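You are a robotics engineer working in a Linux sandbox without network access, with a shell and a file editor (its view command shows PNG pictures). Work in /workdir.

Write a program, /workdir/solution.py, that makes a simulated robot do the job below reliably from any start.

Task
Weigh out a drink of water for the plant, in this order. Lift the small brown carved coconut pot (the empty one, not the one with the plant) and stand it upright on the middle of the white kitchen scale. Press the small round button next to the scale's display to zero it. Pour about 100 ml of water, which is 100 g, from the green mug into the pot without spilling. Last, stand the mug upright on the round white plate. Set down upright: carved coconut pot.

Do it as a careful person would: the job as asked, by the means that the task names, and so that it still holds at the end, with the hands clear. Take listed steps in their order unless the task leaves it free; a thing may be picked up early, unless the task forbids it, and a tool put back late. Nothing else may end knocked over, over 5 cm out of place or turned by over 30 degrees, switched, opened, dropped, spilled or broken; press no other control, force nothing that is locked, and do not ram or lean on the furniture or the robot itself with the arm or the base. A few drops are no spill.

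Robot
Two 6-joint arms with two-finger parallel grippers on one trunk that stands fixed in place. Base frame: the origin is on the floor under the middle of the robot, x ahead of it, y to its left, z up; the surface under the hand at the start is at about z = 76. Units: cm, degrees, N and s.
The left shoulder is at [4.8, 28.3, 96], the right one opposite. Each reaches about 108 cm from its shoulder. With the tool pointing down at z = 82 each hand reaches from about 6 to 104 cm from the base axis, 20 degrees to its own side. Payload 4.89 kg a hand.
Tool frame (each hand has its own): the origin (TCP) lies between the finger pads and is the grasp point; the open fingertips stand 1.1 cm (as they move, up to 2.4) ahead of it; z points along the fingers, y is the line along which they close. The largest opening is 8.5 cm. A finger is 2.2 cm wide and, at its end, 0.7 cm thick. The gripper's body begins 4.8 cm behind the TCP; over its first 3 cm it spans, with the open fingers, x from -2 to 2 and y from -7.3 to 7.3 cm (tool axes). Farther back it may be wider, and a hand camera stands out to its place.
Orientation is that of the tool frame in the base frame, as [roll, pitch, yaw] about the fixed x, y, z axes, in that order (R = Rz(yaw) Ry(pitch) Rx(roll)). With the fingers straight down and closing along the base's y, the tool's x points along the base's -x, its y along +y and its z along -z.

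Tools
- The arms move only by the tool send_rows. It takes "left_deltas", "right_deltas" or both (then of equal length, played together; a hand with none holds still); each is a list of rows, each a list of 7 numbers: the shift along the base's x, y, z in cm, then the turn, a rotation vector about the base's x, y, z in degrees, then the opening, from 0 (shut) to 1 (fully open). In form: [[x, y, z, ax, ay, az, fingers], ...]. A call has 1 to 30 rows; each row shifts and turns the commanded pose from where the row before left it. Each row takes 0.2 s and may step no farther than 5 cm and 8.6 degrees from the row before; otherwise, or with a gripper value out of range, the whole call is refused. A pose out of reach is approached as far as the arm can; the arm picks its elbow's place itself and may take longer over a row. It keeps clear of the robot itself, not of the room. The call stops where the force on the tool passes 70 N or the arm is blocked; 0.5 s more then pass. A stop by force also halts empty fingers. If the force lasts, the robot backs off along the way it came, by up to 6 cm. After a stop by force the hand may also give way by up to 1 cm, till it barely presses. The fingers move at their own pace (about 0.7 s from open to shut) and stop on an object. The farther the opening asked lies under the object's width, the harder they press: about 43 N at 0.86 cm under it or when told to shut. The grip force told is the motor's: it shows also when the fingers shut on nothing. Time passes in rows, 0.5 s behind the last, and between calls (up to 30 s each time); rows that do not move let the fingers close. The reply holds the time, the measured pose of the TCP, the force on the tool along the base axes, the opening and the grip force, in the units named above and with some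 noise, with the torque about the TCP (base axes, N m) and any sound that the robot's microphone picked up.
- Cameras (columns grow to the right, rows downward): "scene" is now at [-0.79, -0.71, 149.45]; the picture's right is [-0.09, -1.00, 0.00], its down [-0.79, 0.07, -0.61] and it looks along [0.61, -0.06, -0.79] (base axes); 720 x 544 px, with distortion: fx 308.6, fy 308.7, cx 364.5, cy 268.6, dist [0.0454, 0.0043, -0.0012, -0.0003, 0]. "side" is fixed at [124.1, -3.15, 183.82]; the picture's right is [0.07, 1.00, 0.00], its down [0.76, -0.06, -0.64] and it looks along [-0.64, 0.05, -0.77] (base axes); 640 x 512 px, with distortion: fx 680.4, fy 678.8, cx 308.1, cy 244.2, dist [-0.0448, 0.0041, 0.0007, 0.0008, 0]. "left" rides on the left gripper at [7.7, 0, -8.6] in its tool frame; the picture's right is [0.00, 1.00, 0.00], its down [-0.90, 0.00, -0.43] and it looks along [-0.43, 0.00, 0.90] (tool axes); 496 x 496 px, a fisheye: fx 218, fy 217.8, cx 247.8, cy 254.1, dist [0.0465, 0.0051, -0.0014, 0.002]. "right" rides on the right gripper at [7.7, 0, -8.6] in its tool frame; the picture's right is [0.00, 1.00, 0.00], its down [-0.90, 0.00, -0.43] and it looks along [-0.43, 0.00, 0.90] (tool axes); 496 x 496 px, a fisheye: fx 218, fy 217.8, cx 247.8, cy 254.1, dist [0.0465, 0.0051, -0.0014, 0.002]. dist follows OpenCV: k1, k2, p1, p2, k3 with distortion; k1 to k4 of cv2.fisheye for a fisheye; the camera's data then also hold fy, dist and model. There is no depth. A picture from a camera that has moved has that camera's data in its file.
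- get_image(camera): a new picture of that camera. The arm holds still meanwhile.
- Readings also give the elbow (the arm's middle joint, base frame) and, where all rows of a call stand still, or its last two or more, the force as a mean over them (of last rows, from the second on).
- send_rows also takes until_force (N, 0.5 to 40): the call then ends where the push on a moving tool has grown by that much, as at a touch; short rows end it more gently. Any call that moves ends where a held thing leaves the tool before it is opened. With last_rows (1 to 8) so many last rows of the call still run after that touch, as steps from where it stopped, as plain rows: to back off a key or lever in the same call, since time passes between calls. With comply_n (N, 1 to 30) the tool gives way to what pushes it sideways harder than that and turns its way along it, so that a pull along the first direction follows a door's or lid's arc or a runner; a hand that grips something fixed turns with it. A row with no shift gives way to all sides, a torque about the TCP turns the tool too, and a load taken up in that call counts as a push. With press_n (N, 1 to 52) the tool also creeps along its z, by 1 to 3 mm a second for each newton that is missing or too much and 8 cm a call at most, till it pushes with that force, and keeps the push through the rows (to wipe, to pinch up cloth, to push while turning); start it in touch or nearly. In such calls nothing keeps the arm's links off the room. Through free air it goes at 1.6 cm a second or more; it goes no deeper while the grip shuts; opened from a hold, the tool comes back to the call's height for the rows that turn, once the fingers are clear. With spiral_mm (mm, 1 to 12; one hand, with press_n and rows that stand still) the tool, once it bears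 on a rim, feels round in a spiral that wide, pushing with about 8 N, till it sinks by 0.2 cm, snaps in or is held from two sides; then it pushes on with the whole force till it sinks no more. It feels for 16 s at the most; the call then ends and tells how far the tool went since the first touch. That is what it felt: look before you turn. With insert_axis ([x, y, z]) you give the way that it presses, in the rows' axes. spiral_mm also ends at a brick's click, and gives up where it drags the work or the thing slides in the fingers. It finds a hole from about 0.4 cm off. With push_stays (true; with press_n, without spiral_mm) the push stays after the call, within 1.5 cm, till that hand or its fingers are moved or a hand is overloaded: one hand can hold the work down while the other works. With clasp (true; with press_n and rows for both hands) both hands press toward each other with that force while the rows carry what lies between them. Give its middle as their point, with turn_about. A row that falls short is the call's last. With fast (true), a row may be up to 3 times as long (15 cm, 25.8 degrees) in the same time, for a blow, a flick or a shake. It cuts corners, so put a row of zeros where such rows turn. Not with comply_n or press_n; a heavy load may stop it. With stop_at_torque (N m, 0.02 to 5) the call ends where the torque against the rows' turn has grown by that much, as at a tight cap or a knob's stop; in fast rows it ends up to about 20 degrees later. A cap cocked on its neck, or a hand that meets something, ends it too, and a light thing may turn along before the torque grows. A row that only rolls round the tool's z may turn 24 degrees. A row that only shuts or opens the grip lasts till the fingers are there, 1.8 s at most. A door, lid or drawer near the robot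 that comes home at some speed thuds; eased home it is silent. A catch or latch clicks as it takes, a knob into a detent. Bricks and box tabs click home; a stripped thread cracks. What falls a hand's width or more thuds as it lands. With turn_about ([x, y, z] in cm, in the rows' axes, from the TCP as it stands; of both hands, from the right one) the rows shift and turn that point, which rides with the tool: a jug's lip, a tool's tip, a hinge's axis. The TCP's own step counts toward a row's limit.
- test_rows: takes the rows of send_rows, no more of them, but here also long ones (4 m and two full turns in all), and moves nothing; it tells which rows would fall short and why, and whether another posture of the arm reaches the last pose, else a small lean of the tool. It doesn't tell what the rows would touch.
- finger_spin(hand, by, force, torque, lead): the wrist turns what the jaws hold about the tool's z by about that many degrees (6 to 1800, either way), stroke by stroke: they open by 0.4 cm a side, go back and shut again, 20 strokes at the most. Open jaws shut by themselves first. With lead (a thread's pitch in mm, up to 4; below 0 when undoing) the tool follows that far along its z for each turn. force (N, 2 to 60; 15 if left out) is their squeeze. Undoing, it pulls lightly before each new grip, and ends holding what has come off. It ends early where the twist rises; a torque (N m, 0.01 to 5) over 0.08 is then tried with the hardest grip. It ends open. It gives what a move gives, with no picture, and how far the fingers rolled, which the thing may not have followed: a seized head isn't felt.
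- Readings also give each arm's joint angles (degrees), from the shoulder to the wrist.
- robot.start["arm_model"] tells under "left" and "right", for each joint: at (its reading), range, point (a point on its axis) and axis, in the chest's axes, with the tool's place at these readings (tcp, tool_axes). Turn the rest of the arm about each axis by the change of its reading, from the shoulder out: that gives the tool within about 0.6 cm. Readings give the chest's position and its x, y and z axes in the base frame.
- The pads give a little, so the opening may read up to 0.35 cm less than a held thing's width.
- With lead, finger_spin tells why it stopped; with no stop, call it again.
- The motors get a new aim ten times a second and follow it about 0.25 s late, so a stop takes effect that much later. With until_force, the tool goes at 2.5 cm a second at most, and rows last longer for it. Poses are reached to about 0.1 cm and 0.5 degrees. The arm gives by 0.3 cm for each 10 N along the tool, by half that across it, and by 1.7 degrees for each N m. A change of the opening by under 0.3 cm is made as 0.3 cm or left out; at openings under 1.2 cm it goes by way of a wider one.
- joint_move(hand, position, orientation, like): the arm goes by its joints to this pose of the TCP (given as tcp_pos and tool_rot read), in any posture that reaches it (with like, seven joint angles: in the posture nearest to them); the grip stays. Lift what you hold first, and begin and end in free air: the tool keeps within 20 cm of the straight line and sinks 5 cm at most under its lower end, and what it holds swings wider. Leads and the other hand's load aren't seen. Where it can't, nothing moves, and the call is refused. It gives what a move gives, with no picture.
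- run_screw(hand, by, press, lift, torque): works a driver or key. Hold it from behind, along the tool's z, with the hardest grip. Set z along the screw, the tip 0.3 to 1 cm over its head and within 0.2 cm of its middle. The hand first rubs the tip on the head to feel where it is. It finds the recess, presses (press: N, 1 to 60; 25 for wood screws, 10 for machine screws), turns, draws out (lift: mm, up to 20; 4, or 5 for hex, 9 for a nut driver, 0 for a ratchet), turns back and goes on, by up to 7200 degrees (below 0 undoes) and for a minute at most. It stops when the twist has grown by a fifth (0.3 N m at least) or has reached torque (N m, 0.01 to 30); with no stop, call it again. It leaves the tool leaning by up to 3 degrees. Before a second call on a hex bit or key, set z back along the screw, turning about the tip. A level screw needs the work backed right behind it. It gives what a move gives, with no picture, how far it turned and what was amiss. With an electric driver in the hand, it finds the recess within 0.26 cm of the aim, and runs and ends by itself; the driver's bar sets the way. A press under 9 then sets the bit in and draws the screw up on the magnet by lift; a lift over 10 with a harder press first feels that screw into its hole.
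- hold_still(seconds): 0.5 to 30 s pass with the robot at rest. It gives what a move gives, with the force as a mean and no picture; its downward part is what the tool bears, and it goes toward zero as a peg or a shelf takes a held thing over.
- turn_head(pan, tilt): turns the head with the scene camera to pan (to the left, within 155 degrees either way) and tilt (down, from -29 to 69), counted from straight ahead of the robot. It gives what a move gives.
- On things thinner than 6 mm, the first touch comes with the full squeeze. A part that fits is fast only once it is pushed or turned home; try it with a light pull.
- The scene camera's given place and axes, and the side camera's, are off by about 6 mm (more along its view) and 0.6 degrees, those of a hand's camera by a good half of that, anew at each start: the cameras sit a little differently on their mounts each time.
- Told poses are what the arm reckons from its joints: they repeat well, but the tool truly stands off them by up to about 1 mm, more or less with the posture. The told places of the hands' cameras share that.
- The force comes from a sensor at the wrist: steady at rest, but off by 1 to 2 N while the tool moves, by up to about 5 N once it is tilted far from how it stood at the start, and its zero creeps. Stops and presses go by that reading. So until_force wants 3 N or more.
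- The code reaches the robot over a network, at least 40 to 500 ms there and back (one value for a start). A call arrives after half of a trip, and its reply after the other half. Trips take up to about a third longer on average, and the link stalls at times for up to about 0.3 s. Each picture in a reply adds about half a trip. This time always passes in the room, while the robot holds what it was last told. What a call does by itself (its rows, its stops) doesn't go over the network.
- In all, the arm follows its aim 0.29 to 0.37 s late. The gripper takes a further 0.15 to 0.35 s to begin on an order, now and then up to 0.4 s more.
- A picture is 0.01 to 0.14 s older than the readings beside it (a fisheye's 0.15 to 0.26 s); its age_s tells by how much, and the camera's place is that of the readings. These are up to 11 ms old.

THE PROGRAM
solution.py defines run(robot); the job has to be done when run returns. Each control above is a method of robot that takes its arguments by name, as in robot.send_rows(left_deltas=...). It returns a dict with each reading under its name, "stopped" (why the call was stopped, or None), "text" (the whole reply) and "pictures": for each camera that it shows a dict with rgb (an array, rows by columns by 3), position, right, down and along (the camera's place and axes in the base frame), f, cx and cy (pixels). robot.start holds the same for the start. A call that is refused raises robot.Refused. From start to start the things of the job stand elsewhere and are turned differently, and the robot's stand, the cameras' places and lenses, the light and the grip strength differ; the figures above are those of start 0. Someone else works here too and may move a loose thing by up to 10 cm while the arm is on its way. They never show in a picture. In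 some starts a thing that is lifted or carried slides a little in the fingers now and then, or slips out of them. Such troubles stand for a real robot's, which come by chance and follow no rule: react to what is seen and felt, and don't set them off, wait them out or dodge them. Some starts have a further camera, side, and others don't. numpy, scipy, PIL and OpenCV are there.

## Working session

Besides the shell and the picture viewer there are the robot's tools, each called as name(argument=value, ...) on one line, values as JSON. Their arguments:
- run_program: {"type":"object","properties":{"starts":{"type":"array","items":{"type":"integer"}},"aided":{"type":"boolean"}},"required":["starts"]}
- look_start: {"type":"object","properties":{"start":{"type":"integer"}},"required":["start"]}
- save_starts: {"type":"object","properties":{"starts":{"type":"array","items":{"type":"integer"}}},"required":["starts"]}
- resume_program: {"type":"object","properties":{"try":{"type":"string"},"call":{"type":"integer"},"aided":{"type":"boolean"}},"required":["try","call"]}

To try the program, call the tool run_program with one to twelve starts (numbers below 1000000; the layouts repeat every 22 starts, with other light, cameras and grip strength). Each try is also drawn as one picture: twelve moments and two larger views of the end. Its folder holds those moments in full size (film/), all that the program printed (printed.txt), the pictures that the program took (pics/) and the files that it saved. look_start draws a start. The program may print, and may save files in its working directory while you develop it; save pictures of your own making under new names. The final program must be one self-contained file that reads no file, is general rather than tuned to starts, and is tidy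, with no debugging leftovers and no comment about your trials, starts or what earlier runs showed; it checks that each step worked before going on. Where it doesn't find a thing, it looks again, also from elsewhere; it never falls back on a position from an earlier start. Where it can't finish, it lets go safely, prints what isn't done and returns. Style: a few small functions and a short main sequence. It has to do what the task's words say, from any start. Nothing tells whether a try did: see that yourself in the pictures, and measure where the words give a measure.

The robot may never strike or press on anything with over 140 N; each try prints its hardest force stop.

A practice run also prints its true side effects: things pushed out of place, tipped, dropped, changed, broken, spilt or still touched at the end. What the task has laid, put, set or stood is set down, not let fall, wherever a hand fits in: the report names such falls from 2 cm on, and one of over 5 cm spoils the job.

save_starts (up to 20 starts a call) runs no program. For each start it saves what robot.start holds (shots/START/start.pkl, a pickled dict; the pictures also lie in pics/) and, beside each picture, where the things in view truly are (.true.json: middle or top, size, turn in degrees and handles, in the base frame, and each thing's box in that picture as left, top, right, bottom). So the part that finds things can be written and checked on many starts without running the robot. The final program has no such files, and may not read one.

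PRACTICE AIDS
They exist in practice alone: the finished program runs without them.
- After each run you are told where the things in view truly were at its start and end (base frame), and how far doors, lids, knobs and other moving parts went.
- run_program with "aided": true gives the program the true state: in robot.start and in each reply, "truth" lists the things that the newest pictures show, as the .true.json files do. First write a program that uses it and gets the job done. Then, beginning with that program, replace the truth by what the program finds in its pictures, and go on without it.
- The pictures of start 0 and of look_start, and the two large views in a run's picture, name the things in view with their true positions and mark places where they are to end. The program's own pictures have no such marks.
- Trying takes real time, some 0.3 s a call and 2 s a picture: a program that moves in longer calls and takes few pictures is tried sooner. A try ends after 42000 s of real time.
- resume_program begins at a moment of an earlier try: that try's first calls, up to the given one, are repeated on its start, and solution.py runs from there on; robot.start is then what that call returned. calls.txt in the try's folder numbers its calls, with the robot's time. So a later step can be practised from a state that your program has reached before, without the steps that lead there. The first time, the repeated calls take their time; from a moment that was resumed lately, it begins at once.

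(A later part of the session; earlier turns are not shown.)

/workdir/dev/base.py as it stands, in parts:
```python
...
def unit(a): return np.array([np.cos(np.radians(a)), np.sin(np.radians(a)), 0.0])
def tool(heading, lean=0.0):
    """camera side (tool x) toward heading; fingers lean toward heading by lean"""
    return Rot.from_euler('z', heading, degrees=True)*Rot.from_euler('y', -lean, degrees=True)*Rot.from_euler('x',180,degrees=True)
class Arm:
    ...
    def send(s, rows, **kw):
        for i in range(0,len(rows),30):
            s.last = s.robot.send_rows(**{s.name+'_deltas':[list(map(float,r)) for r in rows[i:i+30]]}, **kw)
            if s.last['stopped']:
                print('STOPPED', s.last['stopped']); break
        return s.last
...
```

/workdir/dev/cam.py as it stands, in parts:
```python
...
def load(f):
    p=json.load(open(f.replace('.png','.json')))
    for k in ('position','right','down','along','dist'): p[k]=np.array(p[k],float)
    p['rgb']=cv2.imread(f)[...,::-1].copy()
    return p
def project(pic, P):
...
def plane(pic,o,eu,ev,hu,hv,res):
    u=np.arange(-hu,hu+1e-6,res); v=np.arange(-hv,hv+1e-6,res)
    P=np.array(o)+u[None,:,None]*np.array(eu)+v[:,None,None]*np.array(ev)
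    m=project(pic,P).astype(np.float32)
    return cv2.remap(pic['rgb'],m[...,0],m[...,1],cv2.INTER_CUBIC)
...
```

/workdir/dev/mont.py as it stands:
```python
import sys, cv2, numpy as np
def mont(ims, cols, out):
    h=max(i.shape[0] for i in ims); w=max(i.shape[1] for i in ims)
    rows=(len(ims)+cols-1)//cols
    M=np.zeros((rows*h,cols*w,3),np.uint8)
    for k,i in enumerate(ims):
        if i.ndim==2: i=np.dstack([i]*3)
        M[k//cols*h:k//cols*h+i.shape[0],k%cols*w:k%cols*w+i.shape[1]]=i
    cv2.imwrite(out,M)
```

resume_program(try="005_start0", call=41, aided=true)

```text
start 0: the program ran to its end; ended at 107 s after 44 calls; force stops 0; side effects: spilled 5 ml or g; mug is still touched; picture: runs/008_start0/film.png
truly, at the start (base frame, cm): carved coconut bowl middle [63.8, 15.2, 82.3], turned 180.0 degrees; kitchen scale pan top [66.8, -10.0, 77.8], turned -90.0 degrees; kitchen scale tare button middle [56.4, -15.5, 77.9], slid to -0.0 (shut 0.0, open 0.2); mug middle [47.9, 7.9, 80.3], turned 69.0 degrees; dessert plate middle [36.0, -12.2, 77.0], turned 26.0 degrees; jade plant middle [61.0, 27.5, 85.4], turned 180.0 degrees; kitchen scale middle [65.0, -10.0, 76.9], turned -90.0 degrees
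truly, at the end (base frame, cm): carved coconut bowl middle [66.7, -10.0, 83.7], turned 180.0 degrees; kitchen scale pan top [66.8, -10.0, 77.8], turned -90.0 degrees; kitchen scale tare button middle [56.4, -15.5, 77.9], slid to -0.0 (shut 0.0, open 0.2); mug middle [67.4, -15.9, 95.0], turned -56.0 degrees; dessert plate middle [36.0, -12.2, 77.0], turned 26.0 degrees; kitchen scale middle [65.0, -10.0, 76.9], turned -90.0 degrees; glass table mat middle [70.0, 22.3, 76.2], turned 180.0 degrees; jade plant middle [61.0, 27.5, 85.4], turned 180.0 degrees; lighter middle [73.6, 23.5, 76.9], turned -138.0 degrees
truly, parts that move: kitchen scale tare button slides from 0 (shut) to 2 (open) mm: -0 at the start, -0 to -0 on the way, -0 at the end
  pic right [('mug', [47.9, 7.9, 80.3], 69.0, 0)]
  pic right [('mug', [47.9, 7.9, 80.3], 69.0, 0)]
in t 57.5 [47.36, 6.54, 81.93] [-180.0, -24.7, -141.0] F [-0.8, 0.5, -0.5] M [-0.07, -0.12, 0.07] w 8.51 0.1 [37.7, 43.1, 0.0, 75.7, 94.2, 90.5, -1.3]
shut t 59.4 [47.36, 6.53, 81.94] [-180.0, -24.6, -141.0] F [0.1, 0.3, -0.2] M [0.03, -0.09, 0.02] w 7.36 42.7 [37.6, 43.1, 0.0, 75.7, 94.2, 90.6, -1.2]
lift t 61.4 [47.36, 6.47, 84.8] [-179.6, -25.0, -141.1] F [-0.9, 0.2, -5.3] M [-0.1, -0.12, 0.07] w 7.36 42.4 [37.7, 41.5, 0.0, 74.1, 90.5, 90.9, -1.1]
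[ 4.40377734e+00 -7.09075440e-16 -9.25605283e-01]
beside t 71.3 [66.7, -20.11, 93.63] [-179.9, -25.1, 89.8] F [0.0, -0.1, -3.9] M [-0.03, -0.02, -0.04] w 7.36 42.7 [-1.7, 22.6, 0.0, 97.3, 119.1, 64.9, 88.3]
watch t 82.0 [52.02, -9.94, 84.98] [179.9, -54.8, 0.4] F [0.3, 1.0, 0.9] M [-0.12, 0.1, -0.25] w 8.51 0.1 [50.0, 44.6, 0.0, 105.6, 192.6, 128.9, -145.3]
30 t 84.9 [66.73, -13.92, 95.88] [179.8, 5.3, 90.3] F [0.1, -1.1, -4.7] M [0.2, 0.0, 0.0] w 7.36 42.6 [15.2, 27.5, 0.0, 82.6, 109.0, 95.2, 104.9]
  pic right [('mug', [67.5, -15.9, 95.1], -56.0, 30)]
  pic left [('mug', [67.5, -15.9, 95.1], -56.0, 30)]
```

```bash
cd /workdir; cat runs/008*/calls.txt | sed -n 50,64p;  python3 - <<'E'
import sys,glob; sys.path.insert(0,'dev')
from mont import *; from cam import *
fs=[f for f in sorted(glob.glob('runs/008_start0/pics/*left.png')) if '/000_' not in f]
ims=[]
for f in fs[1:]:
    p=load(f); im=plane(p,[66.7,-10,87],[0,-1,0],[0,0,-1],6.5,10,.04)[...,::-1].copy()
    ims.append(im)
mont(ims,6,'dev/m1.png')
E
```

```text
50 64.6 s send_rows
51 68.8 s send_rows
52 71.3 s send_rows
53 73.1 s send_rows
54 76.3 s send_rows
55 79.2 s send_rows
56 81.0 s send_rows
57 82.0 s send_rows
58 84.9 s send_rows
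59 85.1 s get_image
60 85.3 s get_image
61 87.5 s send_rows
62 87.7 s get_image
63 89.1 s send_rows
64 89.2 s get_image
```

View /workdir/dev/m1.png

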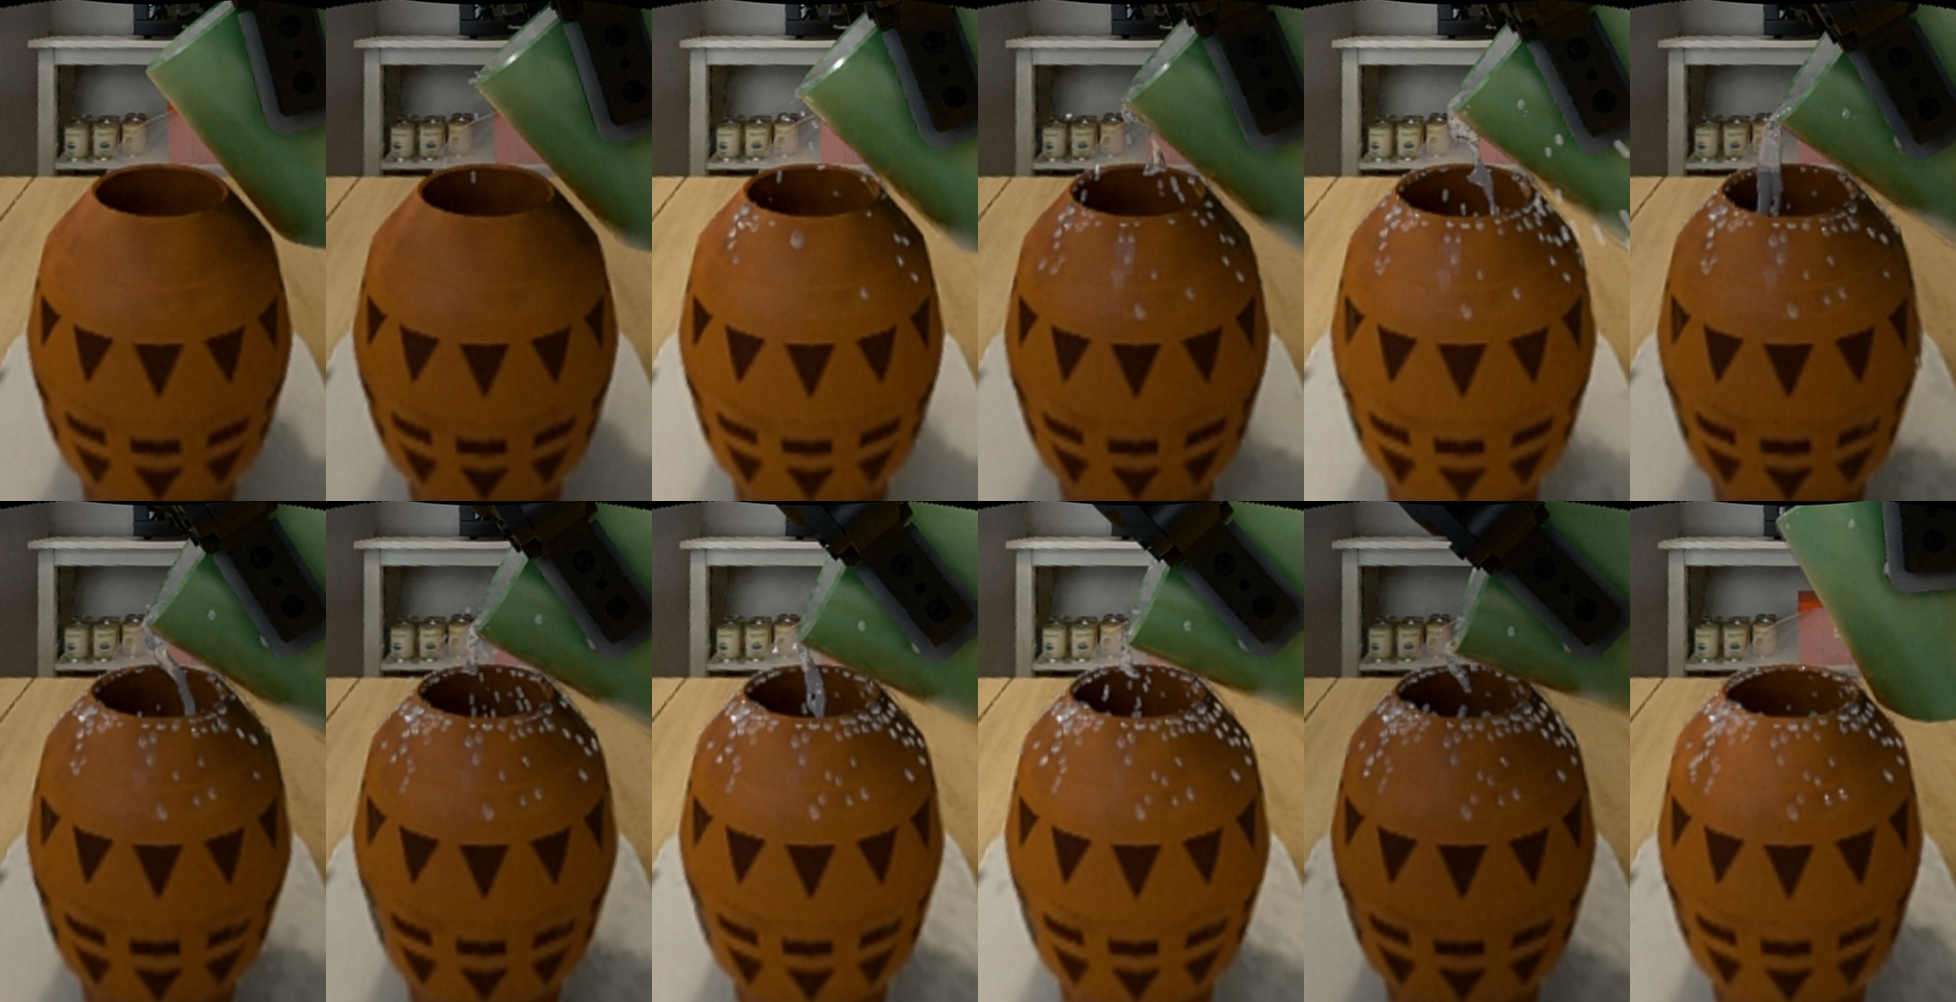

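```bash
cd /workdir; ls -l --time-style=full-iso runs/008_start0/pics/*.png runs/008_start0/*.* | awk '{print $7,$9}' | cut -c1-8,19-; ls -l --time-style=full-iso runs/007_start0/*.* | awk '{print $7,$9}'; sed -n 60,90p runs/008*/calls.txt | tr '\n' ';'
```

```text
00:00:00 runs/008_start0/calls.txt
00:00:00 runs/008_start0/film.png
00:00:00 runs/008_start0/pics/050_right.png
00:00:00 runs/008_start0/pics/051_right.png
00:00:00 runs/008_start0/pics/056_right.png
00:00:00 runs/008_start0/pics/074_right.png
00:00:00 runs/008_start0/pics/075_left.png
00:00:00 runs/008_start0/pics/077_left.png
00:00:00 runs/008_start0/pics/079_left.png
00:00:00 runs/008_start0/pics/082_left.png
00:00:00 runs/008_start0/pics/084_left.png
00:00:00 runs/008_start0/pics/086_left.png
00:00:00 runs/008_start0/pics/088_left.png
00:00:00 runs/008_start0/pics/091_left.png
00:00:00 runs/008_start0/pics/093_left.png
00:00:00 runs/008_start0/pics/095_left.png
00:00:00 runs/008_start0/pics/097_left.png
00:00:00 runs/008_start0/pics/100_left.png
00:00:00 runs/008_start0/pics/103_left.png
19:08:26 runs/008_start0/printed.txt
19:06:35 runs/008_start0/solution.py
00:00:00.000000000 runs/007_start0/calls.txt
00:00:00.000000000 runs/007_start0/film.png
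18:27:05.893596372 runs/007_start0/printed.txt
17:57:30.708477506 runs/007_start0/solution.py
60 85.3 s get_image;61 87.5 s send_rows;62 87.7 s get_image;63 89.1 s send_rows;64 89.2 s get_image;65 90.5 s send_rows;66 90.6 s get_image;67 91.9 s send_rows;68 92.0 s get_image;69 93.5 s send_rows;70 93.6 s get_image;71 94.8 s send_rows;72 95.0 s get_image;73 96.2 s send_rows;74 96.4 s get_image;75 97.8 s send_rows;76 98.0 s get_image;77 99.5 s send_rows;78 99.7 s get_image;79 100.9 s send_rows;80 101.1 s get_image;81 102.5 s send_rows;82 102.7 s get_image;83 104.7 s send_rows;84 106.5 s send_rows;85 106.6 s get_image;
```

```bash
cd /workdir; cat > dev/mkpour.py <<'E'
import sys
base=open('/workdir/dev/base.py').read()
open('/workdir/solution.py','w').write(base+'''
import time
def run(robot):
    R=Arm(robot,'right'); R.opening=0
    H=90; mouth=np.array([66.7,-10,89.6]); lipT=np.array([4.404,0,-0.926])
    def pose(th,d):
        r=tool(H,25-th); t=np.radians(max(th,30))
        lip=mouth+d*unit(H)+[0,0,(2.7+d)/np.tan(t)+0.5/np.sin(t)]
        return lip-r.apply(lipT), r
    def play(seq):
        p,r=R.pos,R.rot; rows=[]
        for th,d in seq:
            q,s=pose(th,d); rows.append([*(q-p),*(s*r.inv()).as_rotvec(degrees=True),0]); p,r=q,s
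        t=time.time(); R.send(rows); print('played',len(rows),'real',round(time.time()-t),'t',R.last['time'])
    def look(c): robot.get_image(camera=c)
'''+''.join('    '+l+'\n' for l in sys.argv[1].split(';')))
E
python3 dev/mkpour.py "play([(t,0.2) for t in range(32,69,2)]);look('left');play([(t,0.2) for t in (62,54,46,38,30)]);look('left');look('right');look('side')"
```

```text
(no output)
```

resume_program(try="008_start0", call=60)

```text
start 0: the program ran to its end; ended at 93 s after 6 calls; force stops 0; side effects: mug is still touched; picture: runs/009_start0/film.png
truly, at the start (base frame, cm): carved coconut bowl middle [63.8, 15.2, 82.3], turned 180.0 degrees; kitchen scale pan top [66.8, -10.0, 77.8], turned -90.0 degrees; kitchen scale tare button middle [56.4, -15.5, 77.9], slid to -0.0 (shut 0.0, open 0.2); mug middle [47.9, 7.9, 80.3], turned 69.0 degrees; dessert plate middle [36.0, -12.2, 77.0], turned 26.0 degrees; jade plant middle [61.0, 27.5, 85.4], turned 180.0 degrees; kitchen scale middle [65.0, -10.0, 76.9], turned -90.0 degrees
truly, at the end (base frame, cm): carved coconut bowl middle [66.7, -10.0, 83.7], turned 180.0 degrees; kitchen scale pan top [66.8, -10.0, 77.8], turned -90.0 degrees; kitchen scale tare button middle [56.4, -15.5, 77.9], slid to -0.0 (shut 0.0, open 0.2); mug middle [67.4, -16.2, 94.3], turned -56.0 degrees; dessert plate middle [36.0, -12.2, 77.0], turned 26.0 degrees; kitchen scale middle [65.0, -10.0, 76.9], turned -90.0 degrees; glass table mat middle [70.0, 22.3, 76.2], turned 180.0 degrees; jade plant middle [61.0, 27.5, 85.4], turned 180.0 degrees; lighter middle [73.6, 23.5, 76.9], turned -138.0 degrees
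truly, parts that move: kitchen scale tare button slides from 0 (shut) to 2 (open) mm: -0 at the start, -0 to -0 on the way, -0 at the end
played 19 real 222 t 90.1
played 5 real 77 t 92.1
```

```bash
cd /workdir; python3 dev/mkpour.py "play([(t,0.0) for t in range(36,69,4)]);look('left');play([(t,0.0) for t in (62,54,46,38,30)]);look('left');look('right');look('side')"
```

```text
(no output)
```

resume_program(try="008_start0", call=60)

```text
start 0: the program ran to its end; ended at 91 s after 6 calls; force stops 0; side effects: mug is still touched; picture: runs/010_start0/film.png
truly, at the start (base frame, cm): carved coconut bowl middle [63.8, 15.2, 82.3], turned 180.0 degrees; kitchen scale pan top [66.8, -10.0, 77.8], turned -90.0 degrees; kitchen scale tare button middle [56.4, -15.5, 77.9], slid to -0.0 (shut 0.0, open 0.2); mug middle [47.9, 7.9, 80.3], turned 69.0 degrees; dessert plate middle [36.0, -12.2, 77.0], turned 26.0 degrees; jade plant middle [61.0, 27.5, 85.4], turned 180.0 degrees; kitchen scale middle [65.0, -10.0, 76.9], turned -90.0 degrees
truly, at the end (base frame, cm): carved coconut bowl middle [66.7, -10.0, 83.7], turned 180.0 degrees; kitchen scale pan top [66.8, -10.0, 77.8], turned -90.0 degrees; kitchen scale tare button middle [56.4, -15.5, 77.9], slid to -0.0 (shut 0.0, open 0.2); mug middle [67.4, -16.5, 94.0], turned -56.0 degrees; dessert plate middle [36.0, -12.2, 77.0], turned 26.0 degrees; kitchen scale middle [65.0, -10.0, 76.9], turned -90.0 degrees; glass table mat middle [70.0, 22.3, 76.2], turned 180.0 degrees; jade plant middle [61.0, 27.5, 85.4], turned 180.0 degrees; lighter middle [73.6, 23.5, 76.9], turned -138.0 degrees
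truly, parts that move: kitchen scale tare button slides from 0 (shut) to 2 (open) mm: -0 at the start, -0 to -0 on the way, -0 at the end
played 9 real 123 t 87.9
played 5 real 88 t 89.9
```

```bash
cd /workdir; cat > dev/pv.py <<'E'
import sys,glob; sys.path.insert(0,'/workdir/dev')
from mont import *; from cam import *
ims=[]
for r in sys.argv[1:]:
    for f in sorted(glob.glob(f'/workdir/runs/{r}_*/pics/*.png')):
        p=load(f)
        if 'left' in f: ims.append(plane(p,[66.7,-10,88],[0,-1,0],[0,0,-1],6.5,8,.05)[...,::-1].copy())
        if 'right' in f: ims.append(plane(p,[63,-10,77.8],[0,-1,0],[-1,0,0],10.4,12.8,.08)[...,::-1].copy())
        if 'left' in f or 'right' in f: cv2.putText(ims[-1],r+' '+f.split('/')[-1][:3],(2,18),0,.6,(0,255,255),2)
mont(ims,min(7,len(ims)),'/workdir/dev/m1.png')
E
python3 dev/pv.py 009 010
```

```text
(no output)
```

View /workdir/dev/m1.png

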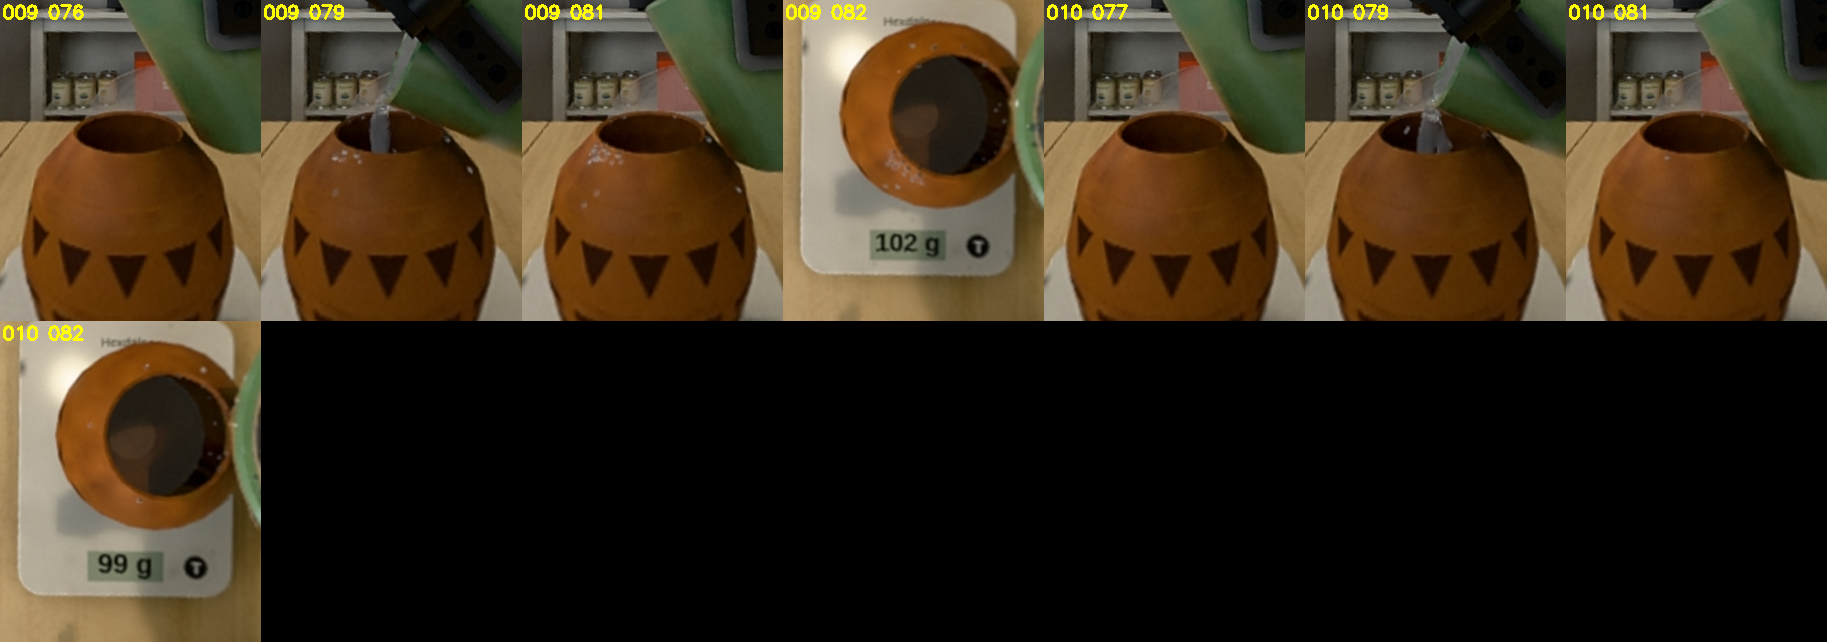

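```bash
cd /workdir; cat > dev/col.py <<'E'
import sys,glob,json; sys.path.insert(0,'/workdir/dev')
from mont import *; from cam import *
def T(i):
    t={}
    for f in glob.glob(f'/workdir/shots/{i}/pics/*.true.json'):
        for x in json.load(open(f))['things']: t[x['name']]=x
    return t
def feat(rgb):
    l=np.log(rgb.astype(np.float32)+8)
    return np.stack([l[...,1]-l[...,0],l[...,2]-l[...,1],l.mean(-1)],-1)
if __name__=='__main__':
  for cam in ('scene','right'):
    out={}
    for i in range(40):
        p=load(f'shots/{i}/pics/000_{cam}.png'); t=T(i)
        w=np.median(feat(plane(p,[55,-5,76],[0,-1,0],[-1,0,0],35,25,1)).reshape(-1,3),0)
        out.setdefault('wood',[]).append(w)
        def at(n,P):
            uv=project(p,P); c=cv2.getRectSubPix(p['rgb'],(3,3),tuple(map(float,uv)))
            out.setdefault(n,[]).append(feat(c).reshape(-1,3).mean(0)-w)
        at('scale',np.array(t['kitchen scale pan']['top']))
        at('display',np.array(t['kitchen scale pan']['top'])+[-10.6,2.3,0])
        at('plate',np.array(t['dessert plate']['centre']))
        m=t['mug']; a=np.radians(m['yaw']); c=np.array(m['centre'])-1.5*np.array([np.cos(a),np.sin(a),0])
        d=p['position']-c; d[2]=0; d/=np.linalg.norm(d)
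        at('mugwall',c+3.75*d+[0,0,1.5]); at('mugin',c+[0,0,4.2])
        c=np.array(t['carved coconut bowl']['centre']); d=p['position']-c; d[2]=0; d/=np.linalg.norm(d)
        at('pot',c+4*d+[0,0,4.2]); at('mouth',c+[0,0,5.9])
        at('leaf',np.array(t['jade plant']['centre'])+[0,1,5])
    for n,v in out.items(): print(cam,n,np.round(np.percentile(v,[0,50,100],axis=0).T,2).tolist())
E
python3 dev/col.py
```

```text
scene wood [[-0.27, -0.17, -0.11], [-0.41, -0.34, -0.28], [4.85, 5.02, 5.25]]
scene scale [[0.11, 0.12, 0.13], [0.22, 0.25, 0.27], [0.18, 0.22, 0.25]]
scene display [[0.11, 0.17, 0.23], [0.1, 0.19, 0.26], [-0.51, 0.01, 0.21]]
scene plate [[0.11, 0.13, 0.17], [0.21, 0.25, 0.29], [0.1, 0.31, 0.39]]
scene mugwall [[0.23, 0.34, 0.47], [-0.05, 0.05, 0.11], [-0.67, -0.26, -0.07]]
scene mugin [[0.14, 0.21, 0.26], [0.22, 0.31, 0.38], [-0.84, -0.47, 0.05]]
scene pot [[-0.47, -0.33, -0.25], [-0.99, -0.37, -0.08], [-1.01, -0.55, -0.29]]
scene mouth [[-0.91, -0.54, -0.44], [-1.05, -0.73, -0.15], [-2.23, -1.94, -1.42]]
scene leaf [[0.23, 0.57, 0.66], [-1.63, -0.83, -0.42], [-2.04, -1.02, -0.58]]
right wood [[-0.24, -0.17, -0.09], [-0.4, -0.32, -0.27], [4.84, 5.03, 5.33]]
right scale [[0.11, 0.12, 0.14], [0.2, 0.23, 0.25], [0.17, 0.21, 0.23]]
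right display [[0.13, 0.18, 0.21], [0.12, 0.17, 0.21], [-0.1, -0.01, 0.16]]
right plate [[0.1, 0.12, 0.15], [0.19, 0.24, 0.28], [0.05, 0.31, 0.38]]
right mugwall [[-0.01, 0.14, 0.26], [-0.77, -0.45, -0.13], [-1.17, -0.8, -0.46]]
right mugin [[0.1, 0.16, 0.21], [0.1, 0.24, 0.32], [-2.91, -0.57, -0.16]]
right pot [[-0.45, -0.41, -0.37], [-1.39, -1.18, -0.5], [-1.23, -1.08, -0.71]]
right mouth [[-1.19, -0.94, -0.57], [-0.58, -0.06, 0.35], [-2.48, -2.26, -1.74]]
right leaf [[-0.15, 0.33, 0.48], [-1.46, -0.91, -0.19], [-2.28, -1.19, -0.6]]
```

```bash
cd /workdir; cat > dev/vis.py <<'E'
import cv2
import numpy as np
from scipy.optimize import least_squares
from scipy.spatial.transform import Rotation

UP = np.array([0.0, 0.0, 1.0])
TABLE_Z = 76.0


def toward(degrees):
    """Level unit vector(s) at this heading."""
    a = np.radians(degrees)
    return np.stack([np.cos(a), np.sin(a), 0 * a], -1)


def ramp(x, zero, one):
    return np.clip((x - zero) / (one - zero), 0, 1)


class View:
    """A picture with its camera, and its colours relative to the table's."""

    def __init__(self, picture):
        self.lens = picture
        self.place = np.array(picture["position"], float)
        self.axes = np.array([picture[k] for k in ("right", "down", "along")], float)
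        red, green, blue = np.log(picture["rgb"].astype(np.float32) + 8).transpose(2, 0, 1)
        table = np.stack(np.meshgrid(np.arange(30.0, 80), np.arange(-40.0, 30), [TABLE_Z]), -1)[:, :, 0]
        light = (red + green + blue) / 3
        seen = self.sample(light, table) > np.log(50)
        self.green, self.blue, self.light = (
            c - np.median(self.sample(c, table)[seen]) for c in (green - red, blue - green, light))

    def project(self, points):
        x, y, z = np.moveaxis((points - self.place) @ self.axes.T, -1, 0)
        k = self.lens["dist"]
        if self.lens["model"] == "fisheye":
            r = np.hypot(x, y) + 1e-9
            t = np.arctan2(r, z)
            s = t * np.polyval([k[3], k[2], k[1], k[0], 1], t * t) / r
            u, v = x * s, y * s
        else:
            x, y = x / np.maximum(z, 1), y / np.maximum(z, 1)
            r2 = x * x + y * y
            s = np.polyval([k[4], k[1], k[0], 1], r2)
            u = x * s + 2 * k[2] * x * y + k[3] * (r2 + 2 * x * x)
            v = y * s + 2 * k[3] * x * y + k[2] * (r2 + 2 * y * y)
        return np.stack([self.lens["cx"] + self.lens["f"] * u, self.lens["cy"] + self.lens["fy"] * v], -1)

    def sample(self, image, grid):
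        """The image's values at a 2-D grid of points in the room."""
        return cv2.remap(image, self.project(grid).astype(np.float32), None, cv2.INTER_LINEAR)

    def shades(self):
        """For each pixel, how well it fits each of the things' colours (0 to 1)."""
        g, b, light = self.green, self.blue, self.light
        neutral = ramp(b, 0.08, 0.18) * ramp(b, 0.55, 0.4) * ramp(abs(g - 0.15), 0.2, 0.1)
        shades = {"white": neutral * ramp(light, -0.35, -0.15),
                  "grey": neutral * ramp(light, -1.6, -1.2) * ramp(light, 0.2, 0.05),
                  "brown": ramp(g, -0.12, -0.25),
                  "dark": ramp(light, -1.0, -1.6),
                  "green": ramp(g, 0.08, 0.2) * ramp(g - b, 0.05, 0.2) * ramp(g - b, 1.0, 0.7) * ramp(b, 0.25, 0.15),
                  "leaf": ramp(g, 0.2, 0.35) * ramp(b, -0.3, -0.5)}
        return shades | {"not " + name: 1 - shade for name, shade in shades.items()}


def disc(inner, outer, x=0.0, y=0.0):
    return lambda u, v: (np.hypot(u - x, v - y) >= inner) & (np.hypot(u - x, v - y) <= outer)


def frame(inner, outer):
    return lambda u, v: (np.maximum(abs(u) - 11, abs(v) - 8.5) >= inner) & (np.maximum(abs(u) - 11, abs(v) - 8.5) <= outer)


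LOOKS = {
    "pot": [("dark", 12.0, disc(0, 2)), ("brown", 7.0, disc(0, 4.5)), ("not dark", 12.0, disc(3, 4)), ("not leaf", 12.0, disc(0, 5))],
    "plant": [("leaf", 14.0, disc(0, 5)), ("brown", 5.0, disc(0, 6))],
    "mug": [("grey", 8.5, disc(0, 3)), ("green", 1.0, disc(0, 3.5)), ("not grey", 8.5, disc(4, 5))],
    "plate": [("white", 1.5, disc(0, 8)), ("not white", 1.5, disc(9.5, 11))],
    "scale": [("white", 1.8, frame(-9, -0.5)), ("not white", 1.8, frame(1, 2.5)), ("not white", 1.8, disc(0, 0.8, -8.6, -5.5))],
}


def spot(view, name):
    """Where on the table the thing's coloured parts fit best: score, foot point and yaw."""
    y, x = np.meshgrid(np.arange(-70, 60, 0.5), np.arange(12, 100, 0.5))
    v, u = np.meshgrid(*[np.arange(-17, 17.1, 0.5)] * 2)
    shades = view.shades()
    maps = [view.sample(shades[shade], np.dstack([x, y, 0 * x + TABLE_Z + height])) for shade, height, _ in LOOKS[name]]
    best = (0.0, None, 0.0)
    for yaw in range(-180, 180, 4) if name == "scale" else [0]:
        c, s, _ = toward(yaw)
        masks = [np.float32(shape(c * u + s * v, c * v - s * u)) for _, _, shape in LOOKS[name]]
        score = np.prod([cv2.filter2D(m, -1, mask / mask.sum(), borderType=cv2.BORDER_CONSTANT) for m, mask in zip(maps, masks)], 0)
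        i = np.unravel_index(score.argmax(), score.shape)
        if score[i] > best[0]:
            best = (score[i], np.array([x[i], y[i], TABLE_Z]), yaw)
    return best
E
cat > dev/tspot.py <<'E'
import sys,time; sys.path.insert(0,'/workdir/dev')
from col import T, load
from vis import *
def tru(t):
    m=t['mug']
    return dict(pot=t['carved coconut bowl']['centre'],plant=t['jade plant']['centre'],plate=t['dessert plate']['centre'],mug=np.array(m['centre'])-1.5*toward(m['yaw']),scale=np.array(t['kitchen scale pan']['top'])-[1.8,0,0])
for cam in ('scene','left','right'):
    res={}
    t0=time.time()
    for i in range(40):
        v=View(load(f'shots/{i}/pics/000_{cam}.png')); t=tru(T(i))
        for n in LOOKS:
            s,p,yaw=spot(v,n); e=np.hypot(*(p-t[n])[:2]) if p is not None else 99
            res.setdefault(n,[]).append((s,e,yaw,i))
    for n,r in res.items():
        r=np.array(r); g=r[:,1]<4
        print(cam,n,'score',np.round(np.percentile(r[g,0],[0,50,100]),2),'err',np.round(np.percentile(r[g,1],[50,100]),1),'yaw',r[g,2].min(),r[g,2].max(),'bad',np.round(r[~g][:,[0,1,3]],2).tolist()[:8])
    print(time.time()-t0)
E
python3 dev/tspot.py
```

```text
scene pot score [0.95 0.98 0.99] err [1.3 2.3] yaw 0.0 0.0 bad []
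scene plant score [0.52 0.57 0.62] err [1.1 2.2] yaw 0.0 0.0 bad []
scene mug score [0.35 0.6  0.76] err [0.8 2. ] yaw 0.0 0.0 bad []
scene plate score [0.99 1.   1.  ] err [0.9 2.2] yaw 0.0 0.0 bad []
scene scale score [0.75 0.78 0.9 ] err [1.4 3.8] yaw -164.0 20.0 bad []
49.42918252944946
left pot score [0.96 0.99 1.  ] err [0.4 1.1] yaw 0.0 0.0 bad []
left plant score [0.05 0.26 0.38] err [0.5 1.1] yaw 0.0 0.0 bad []
left mug score [0.08 0.2  0.63] err [0.5 1.6] yaw 0.0 0.0 bad [[0.08, 68.2, 15.0], [0.11, 68.62, 36.0]]
left plate score [0.94 1.   1.  ] err [0.7 1.7] yaw 0.0 0.0 bad [[0.64, 41.44, 26.0]]
left scale score [0.74 0.78 0.92] err [1.1 3. ] yaw -160.0 176.0 bad []
46.112579345703125
right pot score [0.82 0.88 0.95] err [0.7 1.8] yaw 0.0 0.0 bad []
right plant score [0.13 0.46 0.55] err [0.9 3.4] yaw 0.0 0.0 bad [[0.01, 5.7, 6.0], [0.01, 5.39, 23.0], [0.11, 4.74, 27.0], [0.06, 4.27, 29.0], [0.14, 4.12, 37.0], [0.01, 5.1, 38.0]]
right mug score [0.12 0.31 0.48] err [0.5 1.4] yaw 0.0 0.0 bad [[0.07, 73.93, 25.0]]
right plate score [0.97 1.   1.  ] err [0.6 1.5] yaw 0.0 0.0 bad []
right scale score [0.75 0.78 0.92] err [1.5 3.2] yaw -176.0 176.0 bad []
39.96611547470093
```

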